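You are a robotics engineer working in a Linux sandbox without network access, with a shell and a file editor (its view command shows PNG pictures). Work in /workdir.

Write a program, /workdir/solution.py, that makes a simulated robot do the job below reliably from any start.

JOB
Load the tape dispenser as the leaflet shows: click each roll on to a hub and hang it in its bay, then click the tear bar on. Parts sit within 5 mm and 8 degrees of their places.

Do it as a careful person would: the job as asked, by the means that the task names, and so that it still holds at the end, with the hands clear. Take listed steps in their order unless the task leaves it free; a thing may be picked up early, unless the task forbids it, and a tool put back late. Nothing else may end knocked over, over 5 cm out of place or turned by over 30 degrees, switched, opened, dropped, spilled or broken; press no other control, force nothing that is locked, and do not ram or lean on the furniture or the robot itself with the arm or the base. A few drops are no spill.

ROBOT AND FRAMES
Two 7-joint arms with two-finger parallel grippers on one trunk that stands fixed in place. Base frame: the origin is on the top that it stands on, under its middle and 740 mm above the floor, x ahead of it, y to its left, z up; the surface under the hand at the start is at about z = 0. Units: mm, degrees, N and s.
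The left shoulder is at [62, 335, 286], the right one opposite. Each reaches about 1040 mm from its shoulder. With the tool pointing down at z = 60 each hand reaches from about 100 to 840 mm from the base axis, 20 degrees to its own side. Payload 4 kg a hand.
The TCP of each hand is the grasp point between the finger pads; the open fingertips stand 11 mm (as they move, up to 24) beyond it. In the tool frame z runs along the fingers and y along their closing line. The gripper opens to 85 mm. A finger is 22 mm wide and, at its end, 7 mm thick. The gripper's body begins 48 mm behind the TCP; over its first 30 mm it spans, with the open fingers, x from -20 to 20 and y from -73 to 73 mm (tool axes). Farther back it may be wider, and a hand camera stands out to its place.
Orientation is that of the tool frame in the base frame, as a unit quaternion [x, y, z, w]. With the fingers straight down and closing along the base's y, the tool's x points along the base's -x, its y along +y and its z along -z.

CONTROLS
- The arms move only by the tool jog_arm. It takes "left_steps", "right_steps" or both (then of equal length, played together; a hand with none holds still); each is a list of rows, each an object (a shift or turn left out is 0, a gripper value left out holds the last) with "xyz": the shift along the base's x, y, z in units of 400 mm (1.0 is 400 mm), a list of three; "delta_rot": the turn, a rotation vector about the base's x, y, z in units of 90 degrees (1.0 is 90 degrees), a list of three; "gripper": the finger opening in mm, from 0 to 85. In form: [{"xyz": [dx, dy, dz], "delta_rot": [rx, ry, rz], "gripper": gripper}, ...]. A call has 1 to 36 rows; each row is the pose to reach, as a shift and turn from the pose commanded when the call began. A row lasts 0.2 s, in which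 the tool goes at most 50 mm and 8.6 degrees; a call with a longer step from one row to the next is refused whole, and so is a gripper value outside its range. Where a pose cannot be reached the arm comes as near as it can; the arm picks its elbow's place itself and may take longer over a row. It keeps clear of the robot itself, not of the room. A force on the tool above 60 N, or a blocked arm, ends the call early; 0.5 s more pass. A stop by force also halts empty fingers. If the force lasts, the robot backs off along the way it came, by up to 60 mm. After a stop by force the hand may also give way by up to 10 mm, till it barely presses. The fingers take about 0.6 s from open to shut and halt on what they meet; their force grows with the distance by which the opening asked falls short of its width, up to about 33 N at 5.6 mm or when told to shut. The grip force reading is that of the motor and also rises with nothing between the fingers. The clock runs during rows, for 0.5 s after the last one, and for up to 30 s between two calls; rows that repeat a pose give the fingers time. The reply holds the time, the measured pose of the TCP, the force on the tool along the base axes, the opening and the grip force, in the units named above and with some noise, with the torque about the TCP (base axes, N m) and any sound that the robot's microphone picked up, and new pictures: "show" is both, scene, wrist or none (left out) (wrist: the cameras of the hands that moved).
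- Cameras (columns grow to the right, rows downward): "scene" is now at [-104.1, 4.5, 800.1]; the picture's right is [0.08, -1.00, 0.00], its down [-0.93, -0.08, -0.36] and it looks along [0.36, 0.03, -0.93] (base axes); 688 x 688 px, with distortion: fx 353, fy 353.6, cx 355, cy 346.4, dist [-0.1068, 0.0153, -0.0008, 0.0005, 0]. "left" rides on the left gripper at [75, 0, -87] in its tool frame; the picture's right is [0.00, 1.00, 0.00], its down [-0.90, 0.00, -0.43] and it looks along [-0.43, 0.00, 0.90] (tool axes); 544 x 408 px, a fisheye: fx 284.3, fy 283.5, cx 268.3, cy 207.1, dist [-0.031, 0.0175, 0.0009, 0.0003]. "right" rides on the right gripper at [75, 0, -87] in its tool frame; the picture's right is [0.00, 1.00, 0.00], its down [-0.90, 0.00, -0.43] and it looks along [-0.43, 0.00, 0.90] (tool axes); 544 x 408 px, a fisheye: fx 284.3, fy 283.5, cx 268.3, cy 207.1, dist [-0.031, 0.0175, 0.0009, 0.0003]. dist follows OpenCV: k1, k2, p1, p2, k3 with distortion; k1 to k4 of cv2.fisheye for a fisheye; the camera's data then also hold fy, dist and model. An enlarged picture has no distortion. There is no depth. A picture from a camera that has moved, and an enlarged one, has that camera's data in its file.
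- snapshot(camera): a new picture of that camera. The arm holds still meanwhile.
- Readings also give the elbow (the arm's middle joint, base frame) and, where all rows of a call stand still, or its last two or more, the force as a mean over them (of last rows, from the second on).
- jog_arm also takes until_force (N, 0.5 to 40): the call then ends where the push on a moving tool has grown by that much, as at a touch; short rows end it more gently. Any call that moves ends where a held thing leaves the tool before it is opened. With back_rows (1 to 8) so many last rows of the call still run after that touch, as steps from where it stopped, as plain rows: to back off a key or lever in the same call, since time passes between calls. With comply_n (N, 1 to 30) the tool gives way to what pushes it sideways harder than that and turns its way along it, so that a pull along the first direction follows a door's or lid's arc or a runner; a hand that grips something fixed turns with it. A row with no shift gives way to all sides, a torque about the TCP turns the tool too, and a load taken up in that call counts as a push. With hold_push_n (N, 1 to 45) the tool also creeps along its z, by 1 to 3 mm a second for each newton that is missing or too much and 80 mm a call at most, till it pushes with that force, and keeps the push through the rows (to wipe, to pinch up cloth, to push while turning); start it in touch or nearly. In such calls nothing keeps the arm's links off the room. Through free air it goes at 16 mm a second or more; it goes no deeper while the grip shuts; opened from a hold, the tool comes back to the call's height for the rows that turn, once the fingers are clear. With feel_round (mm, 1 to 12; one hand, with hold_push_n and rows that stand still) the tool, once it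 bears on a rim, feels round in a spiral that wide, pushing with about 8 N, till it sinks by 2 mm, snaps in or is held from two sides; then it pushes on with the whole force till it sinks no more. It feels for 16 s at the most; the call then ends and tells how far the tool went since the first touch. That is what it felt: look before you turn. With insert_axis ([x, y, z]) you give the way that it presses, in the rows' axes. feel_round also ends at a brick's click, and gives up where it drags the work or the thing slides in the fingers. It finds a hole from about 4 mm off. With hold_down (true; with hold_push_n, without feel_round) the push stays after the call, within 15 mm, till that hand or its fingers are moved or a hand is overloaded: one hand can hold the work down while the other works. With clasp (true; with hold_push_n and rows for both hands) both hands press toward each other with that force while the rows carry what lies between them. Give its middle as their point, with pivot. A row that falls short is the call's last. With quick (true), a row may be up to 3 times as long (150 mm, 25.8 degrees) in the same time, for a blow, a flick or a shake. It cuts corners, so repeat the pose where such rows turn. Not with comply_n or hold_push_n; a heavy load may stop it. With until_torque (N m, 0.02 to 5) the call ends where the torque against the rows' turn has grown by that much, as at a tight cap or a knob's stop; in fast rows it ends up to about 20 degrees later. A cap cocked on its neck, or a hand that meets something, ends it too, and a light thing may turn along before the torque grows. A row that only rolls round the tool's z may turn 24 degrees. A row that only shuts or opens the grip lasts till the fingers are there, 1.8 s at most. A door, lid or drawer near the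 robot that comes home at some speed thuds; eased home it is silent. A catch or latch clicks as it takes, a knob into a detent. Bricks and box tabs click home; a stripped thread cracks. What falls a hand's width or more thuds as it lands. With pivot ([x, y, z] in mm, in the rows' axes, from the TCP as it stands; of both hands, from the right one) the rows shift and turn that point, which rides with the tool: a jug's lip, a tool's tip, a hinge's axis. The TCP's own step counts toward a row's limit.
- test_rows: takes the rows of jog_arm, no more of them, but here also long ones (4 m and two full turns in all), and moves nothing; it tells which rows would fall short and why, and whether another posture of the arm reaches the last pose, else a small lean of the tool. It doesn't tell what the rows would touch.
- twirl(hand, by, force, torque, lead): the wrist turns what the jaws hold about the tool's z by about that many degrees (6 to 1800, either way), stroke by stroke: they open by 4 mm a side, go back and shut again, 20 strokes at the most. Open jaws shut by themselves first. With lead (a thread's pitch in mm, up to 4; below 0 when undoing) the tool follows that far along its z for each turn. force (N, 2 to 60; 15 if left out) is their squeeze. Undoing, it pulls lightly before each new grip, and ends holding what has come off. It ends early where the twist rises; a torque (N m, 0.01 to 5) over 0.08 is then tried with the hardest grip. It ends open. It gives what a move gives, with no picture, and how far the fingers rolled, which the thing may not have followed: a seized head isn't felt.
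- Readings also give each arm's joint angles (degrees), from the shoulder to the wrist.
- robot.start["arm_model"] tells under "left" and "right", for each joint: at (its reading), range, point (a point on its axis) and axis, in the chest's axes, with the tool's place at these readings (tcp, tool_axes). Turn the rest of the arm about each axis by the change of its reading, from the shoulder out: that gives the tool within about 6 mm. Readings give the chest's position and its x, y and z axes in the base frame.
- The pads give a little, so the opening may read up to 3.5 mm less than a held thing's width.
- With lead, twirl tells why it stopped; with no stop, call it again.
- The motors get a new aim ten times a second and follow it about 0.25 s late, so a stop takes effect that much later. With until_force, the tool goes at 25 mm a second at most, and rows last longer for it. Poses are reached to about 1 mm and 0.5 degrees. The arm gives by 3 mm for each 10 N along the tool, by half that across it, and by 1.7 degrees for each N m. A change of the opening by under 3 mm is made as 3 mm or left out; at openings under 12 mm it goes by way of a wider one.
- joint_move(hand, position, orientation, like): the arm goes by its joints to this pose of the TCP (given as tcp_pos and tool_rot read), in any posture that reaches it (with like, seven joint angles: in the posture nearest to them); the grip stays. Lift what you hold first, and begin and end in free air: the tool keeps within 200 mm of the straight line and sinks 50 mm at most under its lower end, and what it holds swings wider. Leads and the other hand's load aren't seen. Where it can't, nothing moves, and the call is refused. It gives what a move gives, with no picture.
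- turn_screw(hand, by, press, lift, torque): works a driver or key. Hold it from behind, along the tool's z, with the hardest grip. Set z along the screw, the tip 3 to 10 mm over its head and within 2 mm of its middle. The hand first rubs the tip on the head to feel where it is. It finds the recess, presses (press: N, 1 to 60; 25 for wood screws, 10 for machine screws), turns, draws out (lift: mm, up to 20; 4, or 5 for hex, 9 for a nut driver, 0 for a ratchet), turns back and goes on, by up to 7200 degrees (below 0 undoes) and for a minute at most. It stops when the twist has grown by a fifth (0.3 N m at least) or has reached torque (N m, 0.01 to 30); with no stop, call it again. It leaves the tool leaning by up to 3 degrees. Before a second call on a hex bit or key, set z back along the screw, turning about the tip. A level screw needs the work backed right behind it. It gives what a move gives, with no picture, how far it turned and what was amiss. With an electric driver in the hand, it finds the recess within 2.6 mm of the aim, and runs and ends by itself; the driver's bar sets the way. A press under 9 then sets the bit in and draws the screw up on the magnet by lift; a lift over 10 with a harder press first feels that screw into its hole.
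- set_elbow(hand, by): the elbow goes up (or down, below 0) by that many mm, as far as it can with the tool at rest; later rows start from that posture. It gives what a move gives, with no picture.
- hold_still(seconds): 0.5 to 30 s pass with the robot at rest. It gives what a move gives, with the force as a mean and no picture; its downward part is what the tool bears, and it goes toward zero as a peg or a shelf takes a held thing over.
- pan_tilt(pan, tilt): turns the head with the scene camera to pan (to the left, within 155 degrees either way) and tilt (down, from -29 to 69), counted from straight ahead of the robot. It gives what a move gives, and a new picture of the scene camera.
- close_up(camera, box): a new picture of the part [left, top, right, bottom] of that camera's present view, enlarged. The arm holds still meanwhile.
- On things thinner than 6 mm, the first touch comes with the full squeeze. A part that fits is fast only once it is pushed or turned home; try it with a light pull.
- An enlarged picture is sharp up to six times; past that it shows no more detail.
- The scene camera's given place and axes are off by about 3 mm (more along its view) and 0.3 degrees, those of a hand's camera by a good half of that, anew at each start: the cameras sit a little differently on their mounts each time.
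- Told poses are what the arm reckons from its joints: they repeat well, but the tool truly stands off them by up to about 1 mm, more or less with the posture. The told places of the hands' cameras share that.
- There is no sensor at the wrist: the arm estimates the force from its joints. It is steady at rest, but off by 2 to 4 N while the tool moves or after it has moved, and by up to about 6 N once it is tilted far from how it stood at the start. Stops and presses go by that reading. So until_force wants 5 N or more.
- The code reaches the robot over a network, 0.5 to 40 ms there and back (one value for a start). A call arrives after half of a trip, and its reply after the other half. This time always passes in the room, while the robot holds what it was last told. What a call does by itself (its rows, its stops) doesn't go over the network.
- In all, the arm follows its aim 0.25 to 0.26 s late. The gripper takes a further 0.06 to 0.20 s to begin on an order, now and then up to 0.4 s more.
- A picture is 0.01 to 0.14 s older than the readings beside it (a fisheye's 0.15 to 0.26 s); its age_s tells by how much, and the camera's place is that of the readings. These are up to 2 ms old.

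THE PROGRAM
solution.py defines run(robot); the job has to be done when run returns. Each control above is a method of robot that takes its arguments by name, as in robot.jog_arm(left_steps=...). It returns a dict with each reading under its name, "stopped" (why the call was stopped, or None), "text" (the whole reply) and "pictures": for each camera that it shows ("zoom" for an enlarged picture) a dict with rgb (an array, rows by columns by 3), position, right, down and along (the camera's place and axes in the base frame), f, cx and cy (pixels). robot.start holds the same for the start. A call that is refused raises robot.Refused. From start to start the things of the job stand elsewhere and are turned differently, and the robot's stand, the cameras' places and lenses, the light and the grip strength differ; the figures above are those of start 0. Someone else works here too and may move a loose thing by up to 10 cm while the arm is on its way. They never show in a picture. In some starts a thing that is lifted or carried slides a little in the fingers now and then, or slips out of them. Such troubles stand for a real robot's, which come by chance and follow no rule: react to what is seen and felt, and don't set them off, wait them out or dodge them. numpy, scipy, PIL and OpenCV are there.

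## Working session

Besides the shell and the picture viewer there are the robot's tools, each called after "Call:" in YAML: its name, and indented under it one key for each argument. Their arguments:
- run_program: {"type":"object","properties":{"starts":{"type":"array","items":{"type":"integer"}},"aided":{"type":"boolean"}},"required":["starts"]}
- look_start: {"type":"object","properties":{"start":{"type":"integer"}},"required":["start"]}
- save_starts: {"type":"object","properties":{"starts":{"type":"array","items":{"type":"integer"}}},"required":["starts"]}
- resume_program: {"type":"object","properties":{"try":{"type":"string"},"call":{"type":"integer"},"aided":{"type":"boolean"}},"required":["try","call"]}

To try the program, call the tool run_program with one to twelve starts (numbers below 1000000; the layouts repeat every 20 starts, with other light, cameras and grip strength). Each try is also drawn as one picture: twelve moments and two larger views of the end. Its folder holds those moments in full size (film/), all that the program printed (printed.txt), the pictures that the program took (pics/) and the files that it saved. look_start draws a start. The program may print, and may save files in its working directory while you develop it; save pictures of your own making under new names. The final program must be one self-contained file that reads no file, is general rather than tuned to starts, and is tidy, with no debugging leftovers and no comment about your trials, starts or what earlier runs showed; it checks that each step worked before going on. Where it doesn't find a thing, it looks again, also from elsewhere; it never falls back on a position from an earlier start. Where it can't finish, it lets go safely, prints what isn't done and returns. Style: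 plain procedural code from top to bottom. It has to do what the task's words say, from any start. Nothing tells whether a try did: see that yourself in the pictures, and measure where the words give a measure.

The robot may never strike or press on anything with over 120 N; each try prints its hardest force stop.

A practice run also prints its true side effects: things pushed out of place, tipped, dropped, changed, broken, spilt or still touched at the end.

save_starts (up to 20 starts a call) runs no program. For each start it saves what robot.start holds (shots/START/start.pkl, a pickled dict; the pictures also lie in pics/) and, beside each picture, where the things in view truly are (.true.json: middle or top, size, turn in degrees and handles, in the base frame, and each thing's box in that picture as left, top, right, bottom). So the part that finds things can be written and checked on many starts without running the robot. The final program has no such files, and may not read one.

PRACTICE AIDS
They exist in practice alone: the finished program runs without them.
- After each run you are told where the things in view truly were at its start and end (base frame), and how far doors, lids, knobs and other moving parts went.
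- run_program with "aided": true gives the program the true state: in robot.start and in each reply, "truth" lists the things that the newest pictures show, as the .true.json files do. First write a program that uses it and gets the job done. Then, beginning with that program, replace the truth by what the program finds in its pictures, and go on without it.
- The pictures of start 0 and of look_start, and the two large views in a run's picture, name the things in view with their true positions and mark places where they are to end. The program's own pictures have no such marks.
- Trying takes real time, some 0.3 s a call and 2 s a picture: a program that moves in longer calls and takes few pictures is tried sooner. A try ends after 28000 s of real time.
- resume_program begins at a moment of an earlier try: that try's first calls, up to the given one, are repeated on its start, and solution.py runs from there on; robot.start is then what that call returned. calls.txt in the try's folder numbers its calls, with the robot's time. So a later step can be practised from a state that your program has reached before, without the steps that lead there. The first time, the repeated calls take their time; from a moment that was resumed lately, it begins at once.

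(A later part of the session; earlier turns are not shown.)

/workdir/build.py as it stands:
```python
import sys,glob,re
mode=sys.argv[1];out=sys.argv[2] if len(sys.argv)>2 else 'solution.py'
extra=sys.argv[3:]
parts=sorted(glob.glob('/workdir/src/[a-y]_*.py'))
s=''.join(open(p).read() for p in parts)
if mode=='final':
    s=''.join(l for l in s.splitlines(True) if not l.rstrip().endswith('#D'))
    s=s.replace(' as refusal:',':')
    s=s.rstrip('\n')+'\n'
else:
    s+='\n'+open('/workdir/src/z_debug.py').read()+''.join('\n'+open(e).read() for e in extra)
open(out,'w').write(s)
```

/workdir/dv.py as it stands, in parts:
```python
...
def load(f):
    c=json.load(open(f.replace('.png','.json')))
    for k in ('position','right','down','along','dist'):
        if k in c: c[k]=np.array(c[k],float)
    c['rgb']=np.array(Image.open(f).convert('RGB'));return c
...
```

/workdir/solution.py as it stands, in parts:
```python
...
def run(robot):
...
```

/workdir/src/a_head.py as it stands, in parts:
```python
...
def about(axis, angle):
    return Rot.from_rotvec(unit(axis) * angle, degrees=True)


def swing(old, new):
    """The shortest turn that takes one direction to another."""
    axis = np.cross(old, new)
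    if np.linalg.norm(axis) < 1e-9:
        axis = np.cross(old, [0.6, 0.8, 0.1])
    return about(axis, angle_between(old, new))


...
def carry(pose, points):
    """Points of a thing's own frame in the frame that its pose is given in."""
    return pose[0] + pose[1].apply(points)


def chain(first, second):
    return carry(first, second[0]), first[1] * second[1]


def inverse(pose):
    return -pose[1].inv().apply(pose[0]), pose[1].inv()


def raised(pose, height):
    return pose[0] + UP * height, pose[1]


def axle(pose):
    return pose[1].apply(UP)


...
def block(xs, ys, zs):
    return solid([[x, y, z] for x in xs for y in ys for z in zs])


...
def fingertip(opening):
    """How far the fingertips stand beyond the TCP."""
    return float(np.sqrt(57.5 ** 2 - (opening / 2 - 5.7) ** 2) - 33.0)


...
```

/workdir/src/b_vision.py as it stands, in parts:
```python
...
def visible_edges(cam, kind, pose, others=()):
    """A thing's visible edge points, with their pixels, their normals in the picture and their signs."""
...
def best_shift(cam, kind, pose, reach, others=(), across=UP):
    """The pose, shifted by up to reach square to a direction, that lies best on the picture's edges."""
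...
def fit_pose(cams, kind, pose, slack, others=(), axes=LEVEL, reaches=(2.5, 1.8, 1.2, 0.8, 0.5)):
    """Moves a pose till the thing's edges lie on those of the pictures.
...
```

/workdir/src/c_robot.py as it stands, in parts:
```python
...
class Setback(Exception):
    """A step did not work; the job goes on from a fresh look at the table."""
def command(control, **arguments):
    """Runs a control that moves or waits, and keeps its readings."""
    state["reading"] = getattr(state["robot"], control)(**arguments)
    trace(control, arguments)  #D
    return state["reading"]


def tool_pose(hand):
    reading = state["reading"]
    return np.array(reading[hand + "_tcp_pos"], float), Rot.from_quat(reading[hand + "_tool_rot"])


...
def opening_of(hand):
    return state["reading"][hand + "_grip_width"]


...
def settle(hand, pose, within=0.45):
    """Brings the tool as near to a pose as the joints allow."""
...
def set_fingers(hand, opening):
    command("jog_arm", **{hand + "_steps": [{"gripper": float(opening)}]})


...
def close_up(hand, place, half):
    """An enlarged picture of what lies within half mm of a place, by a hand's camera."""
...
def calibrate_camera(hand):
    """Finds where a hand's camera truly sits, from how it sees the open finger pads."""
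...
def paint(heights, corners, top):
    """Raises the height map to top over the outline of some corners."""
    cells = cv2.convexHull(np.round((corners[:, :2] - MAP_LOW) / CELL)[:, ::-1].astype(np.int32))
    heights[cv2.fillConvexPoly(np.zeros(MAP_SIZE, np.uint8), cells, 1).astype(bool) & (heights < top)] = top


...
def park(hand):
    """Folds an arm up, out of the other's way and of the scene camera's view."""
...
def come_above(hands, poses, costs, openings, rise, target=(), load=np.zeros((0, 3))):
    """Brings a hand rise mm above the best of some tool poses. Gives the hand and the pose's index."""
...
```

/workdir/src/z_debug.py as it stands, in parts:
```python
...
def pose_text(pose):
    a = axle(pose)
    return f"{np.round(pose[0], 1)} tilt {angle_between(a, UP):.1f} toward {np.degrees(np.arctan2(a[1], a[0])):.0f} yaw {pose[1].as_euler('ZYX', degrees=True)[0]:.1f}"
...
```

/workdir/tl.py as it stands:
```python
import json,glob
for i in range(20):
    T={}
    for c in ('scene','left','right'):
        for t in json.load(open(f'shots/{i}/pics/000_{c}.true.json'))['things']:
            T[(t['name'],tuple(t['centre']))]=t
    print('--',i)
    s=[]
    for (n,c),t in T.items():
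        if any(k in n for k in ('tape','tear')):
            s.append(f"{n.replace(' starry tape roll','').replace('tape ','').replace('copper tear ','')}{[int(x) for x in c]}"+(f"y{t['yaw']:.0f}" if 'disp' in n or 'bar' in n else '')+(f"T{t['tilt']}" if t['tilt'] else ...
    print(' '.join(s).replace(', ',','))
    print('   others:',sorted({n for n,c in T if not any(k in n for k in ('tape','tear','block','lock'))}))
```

```bash
cd /workdir && python3 tl.py | head -80; cat shots/4/pics/*scene*.true.json | head -60; ls shots/4 shots/4/pics; nproc
```

```text
-- 0
dispenser[420,0,27]y83 hub[389,296,19] hub[304,-129,19]T34 hub[395,176,19] hub[167,-76,19] hub[213,-143,19] pink[283,-256,10] yellow[286,285,10] green[197,260,10] blue[428,-176,10] black[147,109,10] bar[475,-253,6]y-166
   others: []
-- 1
dispenser[443,139,27]y-90 hub[86,184,19] hub[227,279,19]T36 hub[254,-60,19] hub[145,174,19] hub[209,204,19] pink[461,-53,10] yellow[195,407,10] green[455,407,10] blue[375,-91,10] black[306,431,10] bar[352,-151,6]y-3 leaflet[624,116,133]
   others: ['hub holder']
-- 2
dispenser[429,122,27]y-84 hub[372,290,19] hub[175,7,19] hub[270,-134,19] hub[335,-46,19] hub[472,-201,19] pink[180,-134,10] yellow[155,295,10] green[429,401,10] blue[429,-67,10] black[300,397,10] bar[460,-141,6]y179
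   others: []
-- 3
dispenser[419,114,27]y-96 hub[165,198,19] hub[466,295,19] hub[489,-93,19] hub[176,-24,19] hub[330,-108,19] pink[154,81,10] yellow[259,406,10] green[379,308,10] blue[520,-170,10] black[174,309,10] bar[290,-185,6]y-169 leaflet[633,133,133]
   others: []
-- 4
dispenser[317,12,27]y-95 hub[248,232,19] hub[149,246,19] hub[405,260,19] hub[109,169,19] hub[415,-138,19] pink[312,-174,10] yellow[319,205,10] green[424,27,10] blue[101,16,10] black[288,340,10] bar[309,-232,6]y-180 leaflet[578,17,133]
   others: []
-- 5
dispenser[426,41,27]y-85 hub[258,236,19] hub[179,179,19] hub[262,296,19] hub[414,-124,19] hub[344,-162,19] pink[114,1,10] yellow[151,104,10] green[473,235,10] blue[479,-159,10] black[330,230,10] bar[403,-264,6]y32 leaflet[624,20,133]
   others: ['hub holder']
-- 6
dispenser[448,153,27]y-88 hub[162,198,19] hub[441,325,19] hub[190,82,19] hub[223,281,19]T37 hub[261,-125,19] pink[105,60,10] yellow[179,434,10] green[510,445,10] blue[364,-12,10] black[402,412,10] bar[372,-70,6]y0 leaflet[623,161,133]
   others: []
-- 7
dispenser[395,48,27]y-86 hub[191,25,19] hub[437,334,19] hub[145,131,19] hub[273,-169,19]T37 hub[355,-174,19] pink[450,-162,10] yellow[285,233,10] green[206,233,10] blue[126,-130,10] black[284,382,10] bar[251,-233,6]y4 leaflet[608,-80,133]
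   others: []
-- 8
dispenser[385,76,27]y-92 hub[281,136,19] hub[253,360,19] hub[192,-159,19] hub[133,-84,19] hub[273,-132,19] pink[287,-52,10] yellow[91,172,10] green[421,370,10] blue[126,13,10] black[358,287,10] bar[311,-163,6]y31 leaflet[569,102,133]
   others: []
-- 9
dispenser[379,118,27]y-101 hub[137,423,19] hub[269,268,18]T29 hub[210,-140,19] hub[238,398,19] hub[416,-134,19] pink[312,-139,10] yellow[324,478,10] green[97,210,10] blue[119,-16,10] black[113,81,10] bar[313,-47,6]y-3
   others: ['type leaflet']
-- 10
dispenser[412,320,27]y-91 hub[142,415,19] hub[231,555,19] hub[311,509,19] hub[203,52,19] hub[224,352,18]T32 pink[397,136,10] yellow[135,583,10] green[386,642,10] blue[163,230,10] black[382,523,10] bar[419,52,6]y4
   others: []
-- 11
dispenser[385,197,27]y-88 hub[220,483,19] hub[168,422,18]T28 hub[110,152,19] hub[125,27,19] hub[211,48,19] pink[285,151,10] yellow[315,460,10] green[78,440,10] blue[245,-39,10] black[402,471,10] bar[319,32,6]y7 leaflet[565,193,133]
   others: []
-- 12
dispenser[449,15,27]y-90 hub[249,249,19] hub[356,264,19] hub[358,-10,19] hub[347,-155,19] hub[484,-261,19] pink[425,-184,10] yellow[350,143,10] green[349,65,10] blue[153,-13,10] black[143,178,10] bar[206,-261,6]y-2
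   others: []
-- 13
dispenser[388,89,27]y-90 hub[198,284,19] hub[297,102,19] hub[208,-158,19] hub[92,72,19] hub[139,-94,19] pink[376,-127,10] yellow[80,222,10] green[336,251,10] blue[298,-96,10] black[257,397,10] bar[357,-231,6]y-20 leaflet[577,52,133]
   others: ['type leaflet']
-- 14
dispenser[317,90,27]y-94 hub[446,357,19] hub[267,-137,19] hub[282,-244,18]T28 hub[125,119,19] hub[152,207,19] pink[149,-149,10] yellow[231,306,10] green[403,250,10] blue[364,-86,10] black[24,232,10] bar[219,-217,6]y-178 leaflet[579,51,133]
   others: []
-- 15
dispenser[445,13,27]y-84 hub[298,96,26]T4 hub[132,-149,19] hub[255,-191,19] hub[332,-86,19] hub[196,30,19] pink[337,-255,10] yellow[72,188,10] green[357,306,10] blue[414,-159,10] black[379,203,10] bar[118,28,6]y108
   others: ['hub holder']
-- 16
dispenser[375,116,27]y-92 hub[170,84,19] hub[168,204,19] hub[372,415,19] hub[152,283,19] hub[156,-27,19] pink[445,-49,10] yellow[253,367,10] green[387,344,10] blue[527,-144,10] black[476,425,10] bar[298,-115,6]y0
   others: []
-- 17
dispenser[456,35,27]y-93 hub[142,203,19] hub[358,197,19] hub[199,314,19] hub[161,-157,19] hub[341,95,19] pink[437,-293,10] yellow[184,-6,10] green[343,282,10] blue[349,-286,10] black[166,121,10] bar[386,-194,6]y-13 leaflet[624,20,133]
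   others: []
-- 18
dispenser[370,65,27]y-94 hub[399,394,19] hub[131,95,19] hub[209,257,19] hub[283,-130,19] hub[196,-148,19] pink[174,-37,10] yellow[126,210,10] green[429,231,10] blue[455,-104,10] black[318,313,10] bar[355,-175,6]y0 leaflet[623,31,133]
   others: []
-- 19
dispenser[422,-19,27]y-96 hub[230,363,19] hub[450,250,19] hub[181,29,19] hub[189,219,19] hub[309,-286,19] pink[413,-229,10] yellow[127,128,10] green[376,267,10] blue[163,-74,10] black[354,175,10] bar[160,-213,6]y-15 leaflet[616,31,133]
   others: []
{"time_s": 0.0, "things": [{"name": "tape dispenser", "centre": [317.0, 12.0, 27.0], "size": [228.0, 100.0, 54.0], "yaw": -95.0, "tilt": 0, "foot_top_z": [0.0, 54.0], "box": [315, 273, 419, 329]}, {"name": "tape hub", "centre": [248.0, 232.0, 19.0], "size": [36.0, 36.0, 37.0], "yaw": -117.0, "tilt": 0, "foot_top_z": [0.0, 37.0], "box": [262, 312, 278, 328]}, {"name": "tape hub", "centre": [149.0, 246.0, 19.0], "size": [36.0, 36.0, 37.0], "yaw": -103.0, "tilt": 0, "foot_top_z": [0.0, 37.0], "box": [248, 352, 264, 369]}, {"name": "tape hub", "centre": [405.0, 260.0, 19.0], "size": [36.0, 36.0, 37.0], "yaw": 147.0, "tilt": 0, "foot_top_z": [0.0, 37.0], "box": [262, 253, 276, 269]}, {"name": "tape hub", "centre": [109.0, 169.0, 19.0], "size": [36.0, 36.0, 37.0], "yaw": 9.0, "tilt": 0, "foot_top_z": [0.0, 37.0], "box": [280, 372, 297, 390]}, {"name": "tape hub", "centre": [415.0, -138.0, 19.0], "size": [36.0, 36.0, 37.0], "yaw": 178.0, "tilt": 0, "foot_top_z": [0.0, 37.0], "box": [425, 260, 440, 275]}, {"name": "pink starry tape roll", "centre": [312.0, -174.0, 10.0], "size": [49.0, 49.0, 19.0], "yaw": -80.0, "tilt": 0, "foot_top_z": [0.0, 19.0], "box": [436, 296, 459, 319]}, {"name": "yellow starry tape roll", "centre": [319.0, 205.0, 10.0], "size": [47.0, 47.0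, 19.0], "yaw": -93.0, "tilt": 0, "foot_top_z": [0.0, 19.0], "box": [275, 283, 297, 305]}, {"name": "green starry tape roll", "centre": [424.0, 27.0, 10.0], "size": [50.0, 50.0, 19.0], "yaw": -31.0, "tilt": 0, "foot_top_z": [0.0, 19.0], "box": [354, 250, 375, 271]}, {"name": "blue starry tape roll", "centre": [101.0, 16.0, 10.0], "size": [48.0, 48.0, 19.0], "yaw": 179.0, "tilt": 0, "foot_top_z": [0.0, 19.0], "box": [348, 378, 371, 400]}, {"name": "black starry tape roll", "centre": [288.0, 340.0, 10.0], "size": [49.0, 49.0, 19.0], "yaw": 39.0, "tilt": 0, "foot_top_z": [0.0, 19.0], "box": [216, 290, 239, 313]}, {"name": "copper tear bar", "centre": [309.0, -232.0, 6.0], "size": [216.0, 14.0, 11.0], "yaw": -180.0, "tilt": 0, "foot_top_z": [0.0, 11.0], "box": [467, 271, 478, 356]}, {"name": "tape leaflet", "centre": [578.0, 17.0, 133.0], "size": [420.0, 193.0, 265.0], "yaw": -88.0, "tilt": 0, "foot_top_z": [0.0, 265.0], "box": [275, 106, 475, 247]}, {"name": "letter e block", "centre": [429.0, -352.0, 12.0], "size": [19.0, 26.0, 23.0], "yaw": -92.0, "tilt": 0, "foot_top_z": [0.0, 23.0], "box": [513, 263, 525, 277]}, {"name": "letter r block", "centre": [367.0, -352.0, 12.0], "size": [21.0, 26.0, 23.0], "yaw": -90.0, "tilt": 0, "foot_top_z": [0.0, 23.0], "box": [515, 285, 528, 300]}, {"name": "red line lock", "centre": [305.0, -352.0, 10.0], "size": [16.0, 26.0, 19.0], "yaw": -90.0, "tilt": 0, "foot_top_z": [0.0, 19.0], "box": [518, 309, 529, 323]}]}shots/4:
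pics
start.pkl

shots/4/pics:
000_left.json
000_left.png
000_left.true.json
000_right.json
000_right.png
000_right.true.json
000_scene.json
000_scene.png
000_scene.true.json
2
```

View /workdir/start0/pics/000_scene.png

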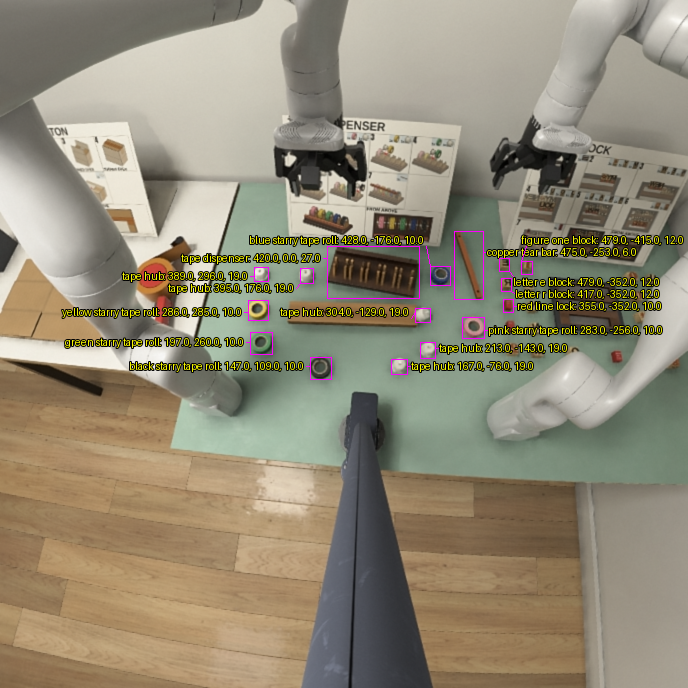

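```bash
cd /workdir && ls -t v | head -50; ls runs/*/ | head -120
```

```text
m.png
m2.png
z1.png
z0.png
all1.png
all0.png
runs/002_start4/:
calls.txt
film
film.png
pics
printed.txt
solution.py

runs/003_start4/:
calls.txt
film
film.png
pics
printed.txt
solution.py

runs/004_start4/:
calls.txt
film
film.png
pics
printed.txt
solution.py

runs/005_start4/:
calls.txt
film
film.png
pics
printed.txt
solution.py

runs/006_start1/:
calls.txt
film
film.png
pics
printed.txt
solution.py
z001_fing.pkl
z002_hold.pkl
z003_hold.pkl
z004_hold.pkl
z005_hold.pkl
z006_hold.pkl
z007_hold.pkl
z008_hold.pkl
z009_disp.pkl
z010_disp.pkl
z011_disp.pkl
z012_disp.pkl
z013_disp.pkl
z014_disp.pkl
z015_disp.pkl
z016_disp.pkl
z017_disp.pkl
z018_fing.pkl
z019_hold.pkl
z020_hold.pkl
z021_hold.pkl
z022_hold.pkl
z023_hold.pkl
z024_hold.pkl
z025_hold.pkl
z026_disp.pkl
z027_disp.pkl
z028_disp.pkl
z029_disp.pkl
z030_disp.pkl
z031_disp.pkl
z032_disp.pkl
z033_disp.pkl
z034_disp.pkl

runs/006_start5/:
calls.txt
film
film.png
pics
printed.txt
solution.py
z001_fing.pkl
z002_hold.pkl
z003_hold.pkl
z004_hold.pkl
z005_hold.pkl
z006_hold.pkl
z007_hold.pkl
z008_hold.pkl
z009_disp.pkl
z010_disp.pkl
z011_disp.pkl
z012_disp.pkl
z013_disp.pkl
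z014_disp.pkl
z015_disp.pkl
z016_disp.pkl
z017_disp.pkl
z018_fing.pkl
z019_hold.pkl
z020_hold.pkl
z021_hold.pkl
z022_hold.pkl
z023_hold.pkl
z024_hold.pkl
z025_hold.pkl
z026_disp.pkl
z027_disp.pkl
z028_disp.pkl
z029_disp.pkl
z030_disp.pkl
z031_disp.pkl
z032_disp.pkl
z033_disp.pkl
z034_disp.pkl

runs/007_start5/:
calls.txt
film
film.png
```

```bash
cd /workdir && ls runs/002_start4/pics runs/003_start4/pics runs/004_start4/pics runs/005_start4/pics | grep png | head -80; cat mont.py; cat dv2.py
```

```text
000_left.png
000_right.png
000_scene.png
001_zoom.png
002_zoom.png
003_zoom.png
004_zoom.png
005_zoom.png
006_zoom.png
007_zoom.png
008_zoom.png
009_zoom.png
010_zoom.png
011_zoom.png
000_left.png
000_right.png
000_scene.png
002_left.png
003_zoom.png
005_left.png
006_zoom.png
009_left.png
010_zoom.png
012_left.png
013_zoom.png
018_left.png
019_zoom.png
022_left.png
023_zoom.png
027_right.png
028_zoom.png
030_right.png
031_zoom.png
032_right.png
033_zoom.png
000_left.png
000_right.png
000_scene.png
008_zoom.png
010_zoom.png
012_zoom.png
016_zoom.png
018_zoom.png
021_zoom.png
028_left.png
029_zoom.png
000_left.png
000_right.png
000_scene.png
003_zoom.png
004_zoom.png
005_zoom.png
006_zoom.png
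009_zoom.png
011_zoom.png
013_zoom.png
015_zoom.png
import sys,glob
from PIL import Image,ImageDraw
def mont(fs,out,cols=3,scale=1):
    ims=[Image.open(f).convert('RGB') for f in fs]
    w=max(i.width for i in ims);h=max(i.height for i in ims)
    M=Image.new('RGB',(w*cols,h*((len(ims)+cols-1)//cols)))
    for k,i in enumerate(ims):
        ImageDraw.Draw(i).text((3,3),fs[k].split('/')[-1],fill=(255,0,0))
        M.paste(i,((k%cols)*w,(k//cols)*h))
    if scale!=1: M=M.resize((int(M.width*scale),int(M.height*scale)),Image.LANCZOS)
    M.save(out)
if __name__=='__main__':
    mont(sys.argv[4:],sys.argv[1],int(sys.argv[2]),float(sys.argv[3]))
import pickle,glob,sys,json,os
import numpy as np,cv2
from PIL import Image
from scipy.spatial import ConvexHull
from scipy.spatial.transform import Rotation as Rot
np.set_printoptions(precision=2,suppress=True,linewidth=200)
def unit(v): return np.asarray(v,float)/np.linalg.norm(v)
exec(open('/workdir/old_vision.py').read())
_a=np.radians(25.5);CAMAX=np.array([[0,1,0],[-np.cos(_a),0,-np.sin(_a)],[-np.sin(_a),0,np.cos(_a)]])
def toolrot(c): return Rot.from_matrix(np.array([c['right'],c['down'],c['along']]).T@CAMAX)
def zs(run,tag,h=None):
    cs=[pickle.load(open(f,'rb')) for f in sorted(glob.glob(f'runs/{run}/z*{tag}.pkl'))];return [c for c in cs if h in (None,c['hand'])]
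def overlay(c,outline,p,R,blockers=(),s=1,im=None,col=(255,0,0)):
    if im is None: im=cv2.resize(c['rgb'],None,fx=s,fy=s,interpolation=cv2.INTER_CUBIC)
    P,q,n,sg=edges_in_view(c,outline,np.array(p,float),R,blockers)
    for a in (q+.5)*s-.5: cv2.circle(im,tuple(np.round(a*16).astype(int)),14,col,-1,cv2.LINE_AA,4)
    return im
def sheet(ims,cols,out='v/m.png',scale=1):
    h=max(i.shape[0] for i in ims);w=max(i.shape[1] for i in ims);M=np.zeros((h*((len(ims)+cols-1)//cols),w*cols,3),np.uint8)
    for k,i in enumerate(ims): M[k//cols*h:k//cols*h+i.shape[0],k%cols*w:k%cols*w+i.shape[1]]=i
    if scale!=1: M=cv2.resize(M,None,fx=scale,fy=scale,interpolation=cv2.INTER_AREA)
    Image.fromarray(M).save(out)
```

```bash
cd /workdir && python3 mont.py v/m.png 4 0.7 runs/002_start4/pics/00[1-8]_zoom.png
```

```text
(no output)
```

View /workdir/v/m.png

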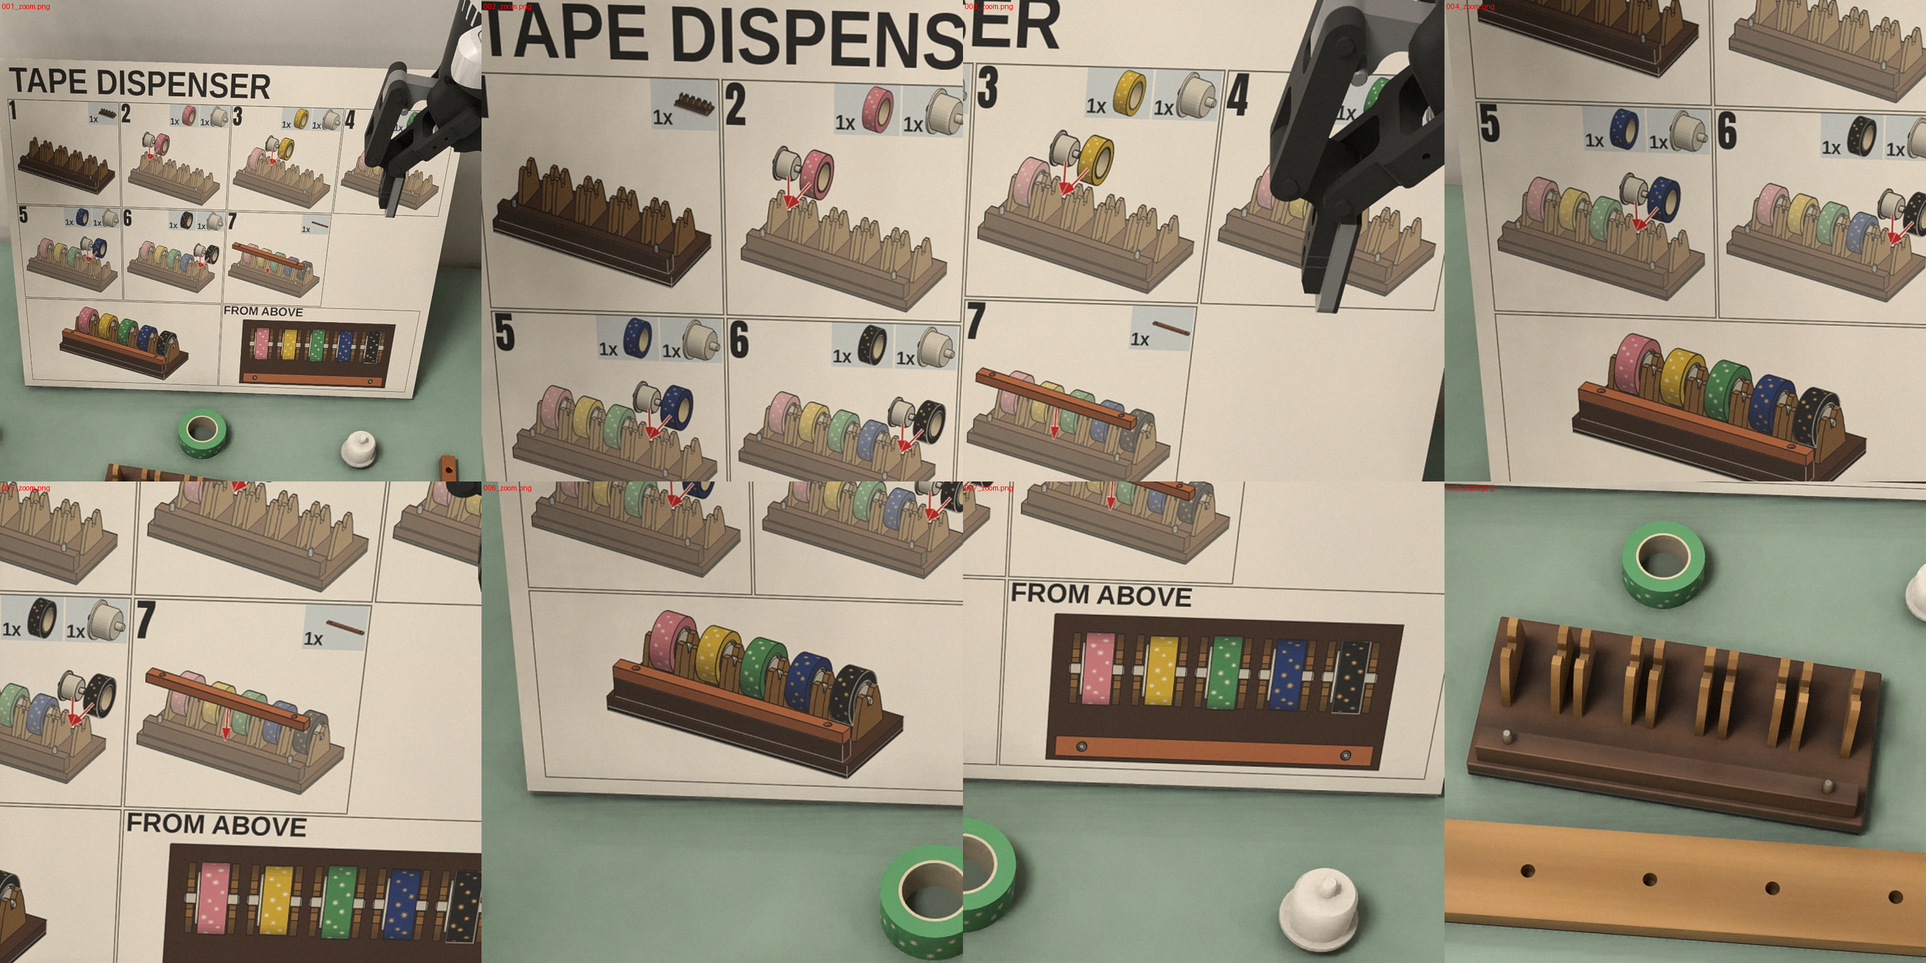

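```bash
cd /workdir && cat > dv3.py <<'EOF'
import pickle,glob,sys,json,os,subprocess
import numpy as np,cv2
from PIL import Image
subprocess.run('python3 /workdir/build.py dev /tmp/sol_dev.py',shell=True)
exec(open('/tmp/sol_dev.py').read())
def note(*a): 
    if state.get('verbose'): print(*[round(x,2) if isinstance(x,float) else x for x in a])
def mark(tag,cam,kind,pose,share,others=()): note('SEE',tag,kind,pose_text(pose),share)
def keep(c): return c
def rundir(r):
    g=sorted(glob.glob(f'/workdir/runs/{r}*'));return g[0]
def ld(r,i):
    c=pickle.load(open(f'{rundir(r)}/c{i:03d}.pkl','rb'));c['rgb']=cv2.imdecode(c['rgb'],1);return c
def marks(r):
    f=open(f'{rundir(r)}/marks.pkl','rb');o=[]
    while True:
        try:o.append(pickle.load(f))
        except EOFError:return o
def overlay(c,kind,pose,s=1,im=None,col=(255,0,0),others=()):
    if im is None: im=cv2.resize(c['rgb'],None,fx=s,fy=s,interpolation=cv2.INTER_CUBIC)
    P,q,n,sg=visible_edges(c,kind,pose,others)
    for a in (q+.5)*s-.5: cv2.circle(im,tuple(np.round(a*16).astype(int)),14,col,-1,cv2.LINE_AA,4)
    return im
def sheet(ims,cols,out='/workdir/v/m.png',scale=1):
    h=max(i.shape[0] for i in ims);w=max(i.shape[1] for i in ims);M=np.zeros((h*((len(ims)+cols-1)//cols),w*cols,3),np.uint8)
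    for k,i in enumerate(ims): M[k//cols*h:k//cols*h+i.shape[0],k%cols*w:k%cols*w+i.shape[1]]=i
    if scale!=1: M=cv2.resize(M,None,fx=scale,fy=scale,interpolation=cv2.INTER_AREA)
    Image.fromarray(M).save(out)
def show(r,ids,cols=3,scale=1,over=True):
    ms=marks(r) if os.path.exists(rundir(r)+'/marks.pkl') else [];ims=[]
    for i in ids:
        c=ld(r,i);im=c['rgb'].copy();t=str(i)
        for k,m in enumerate([m for m in ms if m[0]==i]):
            if over: overlay(c,m[2],m[3],im=im,col=[(255,0,0),(0,0,255),(255,0,255)][k%3])
            t+=f' {m[1]} {m[4]:.2f}'
        cv2.putText(im,t,(4,16),0,.55,(255,255,0),2);ims.append(im)
    sheet(ims,cols,scale=scale)
if __name__=='__main__':
    ids=[]
    for a in sys.argv[4:]:
        if a=='raw':continue
        ids+=list(range(int(a.split('-')[0]),int(a.split('-')[-1])+1))
    show(sys.argv[1],ids,int(sys.argv[2]),float(sys.argv[3]),'raw' not in sys.argv)
EOF
cat > /tmp/t.py <<'EOF'
exec(open('/workdir/dv3.py').read().split("if __name__")[0])
s=pickle.load(open('shots/4/start.pkl','rb'))
print(s.keys());c=s['pictures']['scene'];print({k:v for k,v in c.items() if k!='rgb'})
c={k:(np.array(v) if isinstance(v,list) else v) for k,v in c.items()}
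best=None
for yaw in range(-100,-79,4):
    p=best_shift(c,'holder',(np.array([205.,10,0]),about(UP,yaw)),50)
    p,sh=fit_pose([c],'holder',p,(5,5,.1,.1,.1,3),reaches=(5,4,3));print(pose_text(p),sh)
EOF
python3 /tmp/t.py; head -c 1500 runs/008_start4/printed.txt
```

```text
dict_keys(['stopped', 'text', 'time_s', 'left_tcp_pos', 'left_tool_rot', 'left_contact_force', 'left_ft_torque', 'left_grip_width', 'left_grip_force', 'left_joint angles', 'left_elbow', 'right_tcp_pos', 'right_tool_rot', 'right_contact_force', 'right_ft_torque', 'right_grip_width', 'right_grip_force', 'right_joint angles', 'right_elbow', 'chest position', 'chest axes', 'head pan, tilt', 'pictures', 'arm_model'])
{'position': array([-104.3,    4.1,  800. ]), 'right': array([ 0.07, -1.  ,  0.  ]), 'down': array([-0.93, -0.07, -0.36]), 'along': array([ 0.36,  0.03, -0.93]), 'f': 383.1, 'cx': 355.0, 'cy': 346.4, 'fy': 383.7, 'dist': array([-0.11,  0.02, -0.  ,  0.  ,  0.  ]), 'model': 'radial', 'age_s': 0.08}
[208.   16.4   0. ] tilt 0.0 toward 180 yaw -98.9 0.3192307692307692
[207.1  16.1   0. ] tilt 0.0 toward -87 yaw -95.1 0.36153846153846153
[218.9  15.3   0. ] tilt 0.0 toward 1 yaw -90.2 0.9961538461538462
[218.9  15.3   0. ] tilt 0.0 toward -1 yaw -90.2 0.9961538461538462
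[203.1  14.1  -0. ] tilt 0.0 toward 42 yaw -83.4 0.3730769230769231
[218.9  15.2   0. ] tilt 0.0 toward -176 yaw -79.9 0.3076923076923077
```

```bash
cd /workdir && cat > src/e_steps.py <<'EOF'
# ---------------------------------------------------------------- taking, measuring and setting down

DOWN = Rot.from_quat([0, 1, 0, 0])
ACROSS = np.array([0.0, 1.0, 0.0])
HOVER = 60.0


def things_of(kind):
    return [thing for thing in state["things"] if thing["kind"] == kind]


def forget(thing):
    state["things"] = [other for other in state["things"] if other is not thing]


def hiding(cam, thing):
    """What may hide a thing from a camera: its neighbours and what the hand holds."""
    near = [other for other in state["things"] if other is not thing]
    pairs = [(SHAPES[other["kind"]]["solids"], other["pose"]) for other in near]
    held = state["held"]
    if held and held is not thing:
        pairs.append((SHAPES[held["kind"]]["solids"], chain(cam["tool"], held["in hand"])))
    return pairs


def locate(cam, thing, reach, slack, least=0.55):
    """Finds a thing near where it is thought to be, and keeps its pose."""
    others = hiding(cam, thing)
    pose = best_shift(cam, thing["kind"], thing["pose"], reach, others)
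    pose, share = fit_pose([cam], thing["kind"], pose, slack, others, axes=pose[1])
    mark("locate", cam, thing["kind"], pose, share)  #D
    if share < least:
        raise Setback(f"the {thing['kind']} is not where it was")
    thing["pose"] = pose


def check_hold(hand, half):
    """Measures how the held thing sits in the fingers."""
    held = state["held"]
    cam = close_up(hand, chain(tool_pose(hand), held["in hand"])[0], half)
    tool = cam["tool"]
    pose = best_shift(cam, held["kind"], chain(tool, held["in hand"]), 3, across=tool[0] - cam["position"])
    pose, share = fit_pose([cam], held["kind"], pose, (1.5, 1, 1.5, 1.5, 5, 1.5), axes=tool[1])
    mark("held", cam, held["kind"], pose, share)  #D
    note("   in hand", held["in hand"][0], "->", chain(inverse(tool), pose)[0], (chain(inverse(tool), pose)[1] * held["in hand"][1].inv()).as_rotvec(degrees=True))  #D
    if share < 0.5:
        raise Setback(f"the {held['kind']} is not in the fingers")
    held["in hand"] = chain(inverse(tool), pose)


def grasp_pose(yaw, pitch, width, low):
    """A tool pose in a part's frame, with the pads' lowest corner at the height low."""
    heading = about(UP, yaw)
    turn = heading * about(ACROSS, pitch) * DOWN
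    side, slant = (1 if pitch > 0 else -1), np.radians(abs(pitch))
    corner = heading.apply([side * (11 * np.cos(slant) - 6 * np.sin(slant)), 0, low])
    return corner - turn.apply([-side * 11, 0, fingertip(width)]), turn


def hand_for(turn, place, direction):
    """The tool pose near a turn that puts the held part's middle at a place and its axle along a direction."""
    in_hand = state["held"]["in hand"]
    turn = swing(turn.apply(axle(in_hand)), direction) * turn
    return place - turn.apply(in_hand[0]), turn


def load_points():
    held = state["held"]
    return carry(held["in hand"], np.vstack([corners for corners, _ in SHAPES[held["kind"]]["solids"]]))


def take(thing, hands, grasps, costs, width, gap, slack, half):
    """Takes a thing by the best of some grasps, given in its own frame, and lifts it. Gives the hand."""
    poses = [chain(thing["pose"], grasp) for grasp in grasps]
    hand, index = come_above(hands, poses, costs, (width, width + 2 * gap), HOVER, target=[thing])
    set_fingers(hand, width + 2 * gap)
    locate(close_up(hand, thing["pose"][0], half + 15), thing, 14, slack)
    settle(hand, raised(chain(thing["pose"], grasps[index]), 25), within=1.0)
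    locate(close_up(hand, thing["pose"][0], half), thing, 2, slack)
    pose = chain(thing["pose"], grasps[index])
    if jog(hand, pose, pace=4, until_force=8)["stopped"]:
        raise Setback(f"the fingers met something at the {thing['kind']}")
    settle(hand, pose)
    set_fingers(hand, 0)
    if not width - 5 < opening_of(hand) < width + 2:
        raise Setback(f"the fingers missed the {thing['kind']}")
    forget(thing)
    state["held"] = dict(kind=thing["kind"], **{"in hand": chain(inverse(tool_pose(hand)), thing["pose"])})
    jog(hand, raised(tool_pose(hand), 12), pace=4)
    jog(hand, raised(tool_pose(hand), HOVER - 12), rest=2)
    check_hold(hand, half)
    return hand


def let_go(hand, opening, **more):
    """Opens the fingers and draws them up. Gives the thing as it was left."""
    held = state["held"]
    thing = dict(kind=held["kind"], pose=chain(tool_pose(hand), held["in hand"]), **more)
    set_fingers(hand, opening)
    state["held"] = None
    state["things"].append(thing)
    return thing


def upright_poses(place, yaws):
    """Tool poses that hold the part upright at a place, one for each heading."""
    turn = state["held"]["in hand"][1].inv()
    return [hand_for(about(UP, yaw) * turn, place, UP) for yaw in yaws]


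YAWS = range(0, 360, 15)


def round_grasps(width, low, pitches):
    grasps = [grasp_pose(yaw, pitch, width, low) for pitch in pitches for yaw in YAWS]
    return grasps, [abs(pitch - pitches[0]) / 8 for pitch in pitches for _ in YAWS]


# ---------------------------------------------------------------- the steps of the job

def stand_hub(hub):
    """Stands a hub in a hole of the holder."""
    holder = things_of("holder")[0]
    grasps, costs = round_grasps(29.6, -7.5, (0, -15, 15, -30, 30, -45, 45))
    hand = take(hub, HANDS, grasps, costs, 29.6, 7, (5, 5, 0.7, 5, 5, 0.01), 32)
    seats = [np.array([x, 0, HOLDER_TOP + 11.5]) for x in HOLES]
    poses = [pose for seat in seats for pose in upright_poses(carry(holder["pose"], seat), YAWS)]
    _, index = come_above([hand], poses, np.zeros(len(poses)), (30, 44), HOVER, load=load_points())
    seat = seats[index // len(YAWS)]
    jog(hand, tool_pose(hand), rest=2)
    locate(close_up(hand, carry(holder["pose"], seat), 80), holder, 12, (5, 5, 0.7, 0.2, 0.2, 2))
    check_hold(hand, 32)
    pose = hand_for(tool_pose(hand)[1], carry(holder["pose"], seat), UP)
    settle(hand, raised(pose, 10), within=0.3)
    jog(hand, raised(pose, -1.5), pace=1, until_force=6)
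    note("hub above seat", tool_pose(hand)[0] - pose[0])  #D
    hub = let_go(hand, 44)
    jog(hand, raised(tool_pose(hand), 45), pace=10, rest=2)
    locate(close_up(hand, hub["pose"][0], 32), hub, 3, (2, 2, 2, 3, 3, 0.01))
    note("   seat", carry(holder["pose"], seat))  #D
    return hub


def fit_roll(roll, hub):
    """Clicks a roll on to a hub that stands in the holder."""
    width = 2 * ROLLS[roll["kind"]]
    grasps, costs = round_grasps(width, -6.0, (0, -15, 15, -30, 30, -45, 45))
    hand = take(roll, HANDS, grasps, costs, width, 7, (5, 5, 0.7, 0.5, 0.5, 0.01), 38)
    poses = upright_poses(hub["pose"][0], YAWS)
    come_above([hand], poses, np.zeros(len(poses)), (width, width + 14), HOVER + 20, target=[hub], load=load_points())
    jog(hand, tool_pose(hand), rest=2)
    locate(close_up(hand, hub["pose"][0], 40), hub, 5, (3, 3, 0.7, 1, 1, 0.01))
    check_hold(hand, 38)
    pose = hand_for(tool_pose(hand)[1], hub["pose"][0], UP)
    settle(hand, raised(pose, 23), within=0.3)
    jog(hand, raised(pose, -2), pace=1, until_force=8)
    note("roll above seat", tool_pose(hand)[0] - pose[0])  #D
    return hand, pose
EOF
cat > x1.py <<'EOF'
def from_truth(robot):
    names={'tape hub':'hub','tape dispenser':'dispenser','copper tear bar':'bar','hub holder':'holder'}
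    state['things']=[]
    for t in robot.start['truth']:
        k=names.get(t['name']) or (t['name'].split()[0] if 'tape roll' in t['name'] else None)
        if not k: continue
        p=np.array(t['centre'],float)
        p[2]={'hub':18.5,'dispenser':0,'holder':0,'bar':5.5}.get(k,9.5)
        state['things'].append(dict(kind=k,pose=(p,about(UP,t['yaw'] if k in('dispenser','bar','holder') else 0))))
def begin(robot):
    state.update(robot=robot,reading=robot.start,held=None,clutter=np.zeros(MAP_SIZE,np.float32),things=[])
    state['camera place']={h:CAMERA_PLACE for h in HANDS}
def run(robot):
    begin(robot)
    note(robot.start['truth'])
    from_truth(robot)
    state['things'].append(dict(kind='holder',pose=(np.array([218.9,15.3,0]),about(UP,-90.2))))
    for k in range(10): paint(state['clutter'],block((490+15*k,760),(-700,240),(0,1))[0],26*(k+1))
    for h in HANDS: calibrate_camera(h)
    for h in HANDS: park(h)
    hub=stand_hub(things_of('hub')[4])
    hand,pose=fit_roll(things_of('pink')[0],hub)
    close_up(hand,hub['pose'][0],40)
    for i in range(8):
        r=command('jog_arm',**{hand+'_steps':[{'xyz':[0,0,-1/400]},{'xyz':[0,0,-2/400]},{'xyz':[0,0,-2/400]},{'xyz':[0,0,-2/400]}]})
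        if abs(r[hand+'_contact_force'][2])>45: break
    close_up(hand,hub['pose'][0],40)
    check_hold(hand,38)
EOF
python3 build.py dev solution.py x1.py
```

```text
(no output)
```

Call:
run_program:
  starts: [4]
  aided: true

```text
start 4: the program ran to its end; ended at 90 s after 68 calls; force stops 0; side effects: tape holder is still touched; tape pink is still touched; picture: runs/009_start4/film.png
truly, at the start (base frame, mm): tape dispenser middle [317.0, 12.0, 27.0], turned -95.0 degrees; tape hub middle [248.0, 232.0, 19.0], turned -117.0 degrees; tape hub middle [149.0, 246.0, 19.0], turned -103.0 degrees; tape hub middle [405.0, 260.0, 19.0], turned 147.0 degrees; tape hub middle [109.0, 169.0, 19.0], turned 9.0 degrees; tape hub middle [415.0, -138.0, 19.0], turned 178.0 degrees; pink starry tape roll middle [312.0, -174.0, 10.0], turned -80.0 degrees; yellow starry tape roll middle [319.0, 205.0, 10.0], turned -93.0 degrees; green starry tape roll middle [424.0, 27.0, 10.0], turned -31.0 degrees; blue starry tape roll middle [101.0, 16.0, 10.0], turned 179.0 degrees; black starry tape roll middle [288.0, 340.0, 10.0], turned 39.0 degrees; copper tear bar middle [309.0, -232.0, 6.0], turned -180.0 degrees; tape leaflet middle [578.0, 17.0, 133.0], turned -88.0 degrees; letter e block middle [429.0, -352.0, 12.0], turned -92.0 degrees; letter r block middle [367.0, -352.0, 12.0], turned -90.0 degrees; red line lock middle [305.0, -352.0, 10.0], turned -90.0 degrees
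truly, at the end (base frame, mm): tape dispenser middle [317.0, 12.0, 27.0], turned -95.0 degrees; tape hub middle [248.0, 232.0, 19.0], turned -117.0 degrees; tape hub middle [149.0, 246.0, 19.0], turned -103.0 degrees; tape hub middle [405.0, 260.0, 19.0], turned 147.0 degrees; tape hub middle [109.0, 169.0, 19.0], turned 9.0 degrees; tape hub middle [215.0, 87.0, 26.0], turned -154.0 degrees; pink starry tape roll middle [215.0, 87.0, 27.0], turned 171.0 degrees; yellow starry tape roll middle [319.0, 205.0, 10.0], turned -93.0 degrees; green starry tape roll middle [424.0, 27.0, 10.0], turned -31.0 degrees; blue starry tape roll middle [101.0, 16.0, 10.0], turned 179.0 degrees; black starry tape roll middle [288.0, 340.0, 10.0], turned 39.0 degrees; copper tear bar middle [309.0, -232.0, 6.0], turned -180.0 degrees; hub holder middle [215.0, 20.0, 8.0], turned -90.0 degrees; figure one block middle [429.0, -415.0, 12.0], turned -100.0 degrees; letter e block middle [429.0, -352.0, 12.0], turned -92.0 degrees; letter j block middle [367.0, -415.0, 12.0], turned -90.0 degrees
truly, parts that move: brown carton right wall turns from 90 (shut) to 0 (open) degrees: 2 at the start, 2 to 2 on the way, 2 at the end
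```

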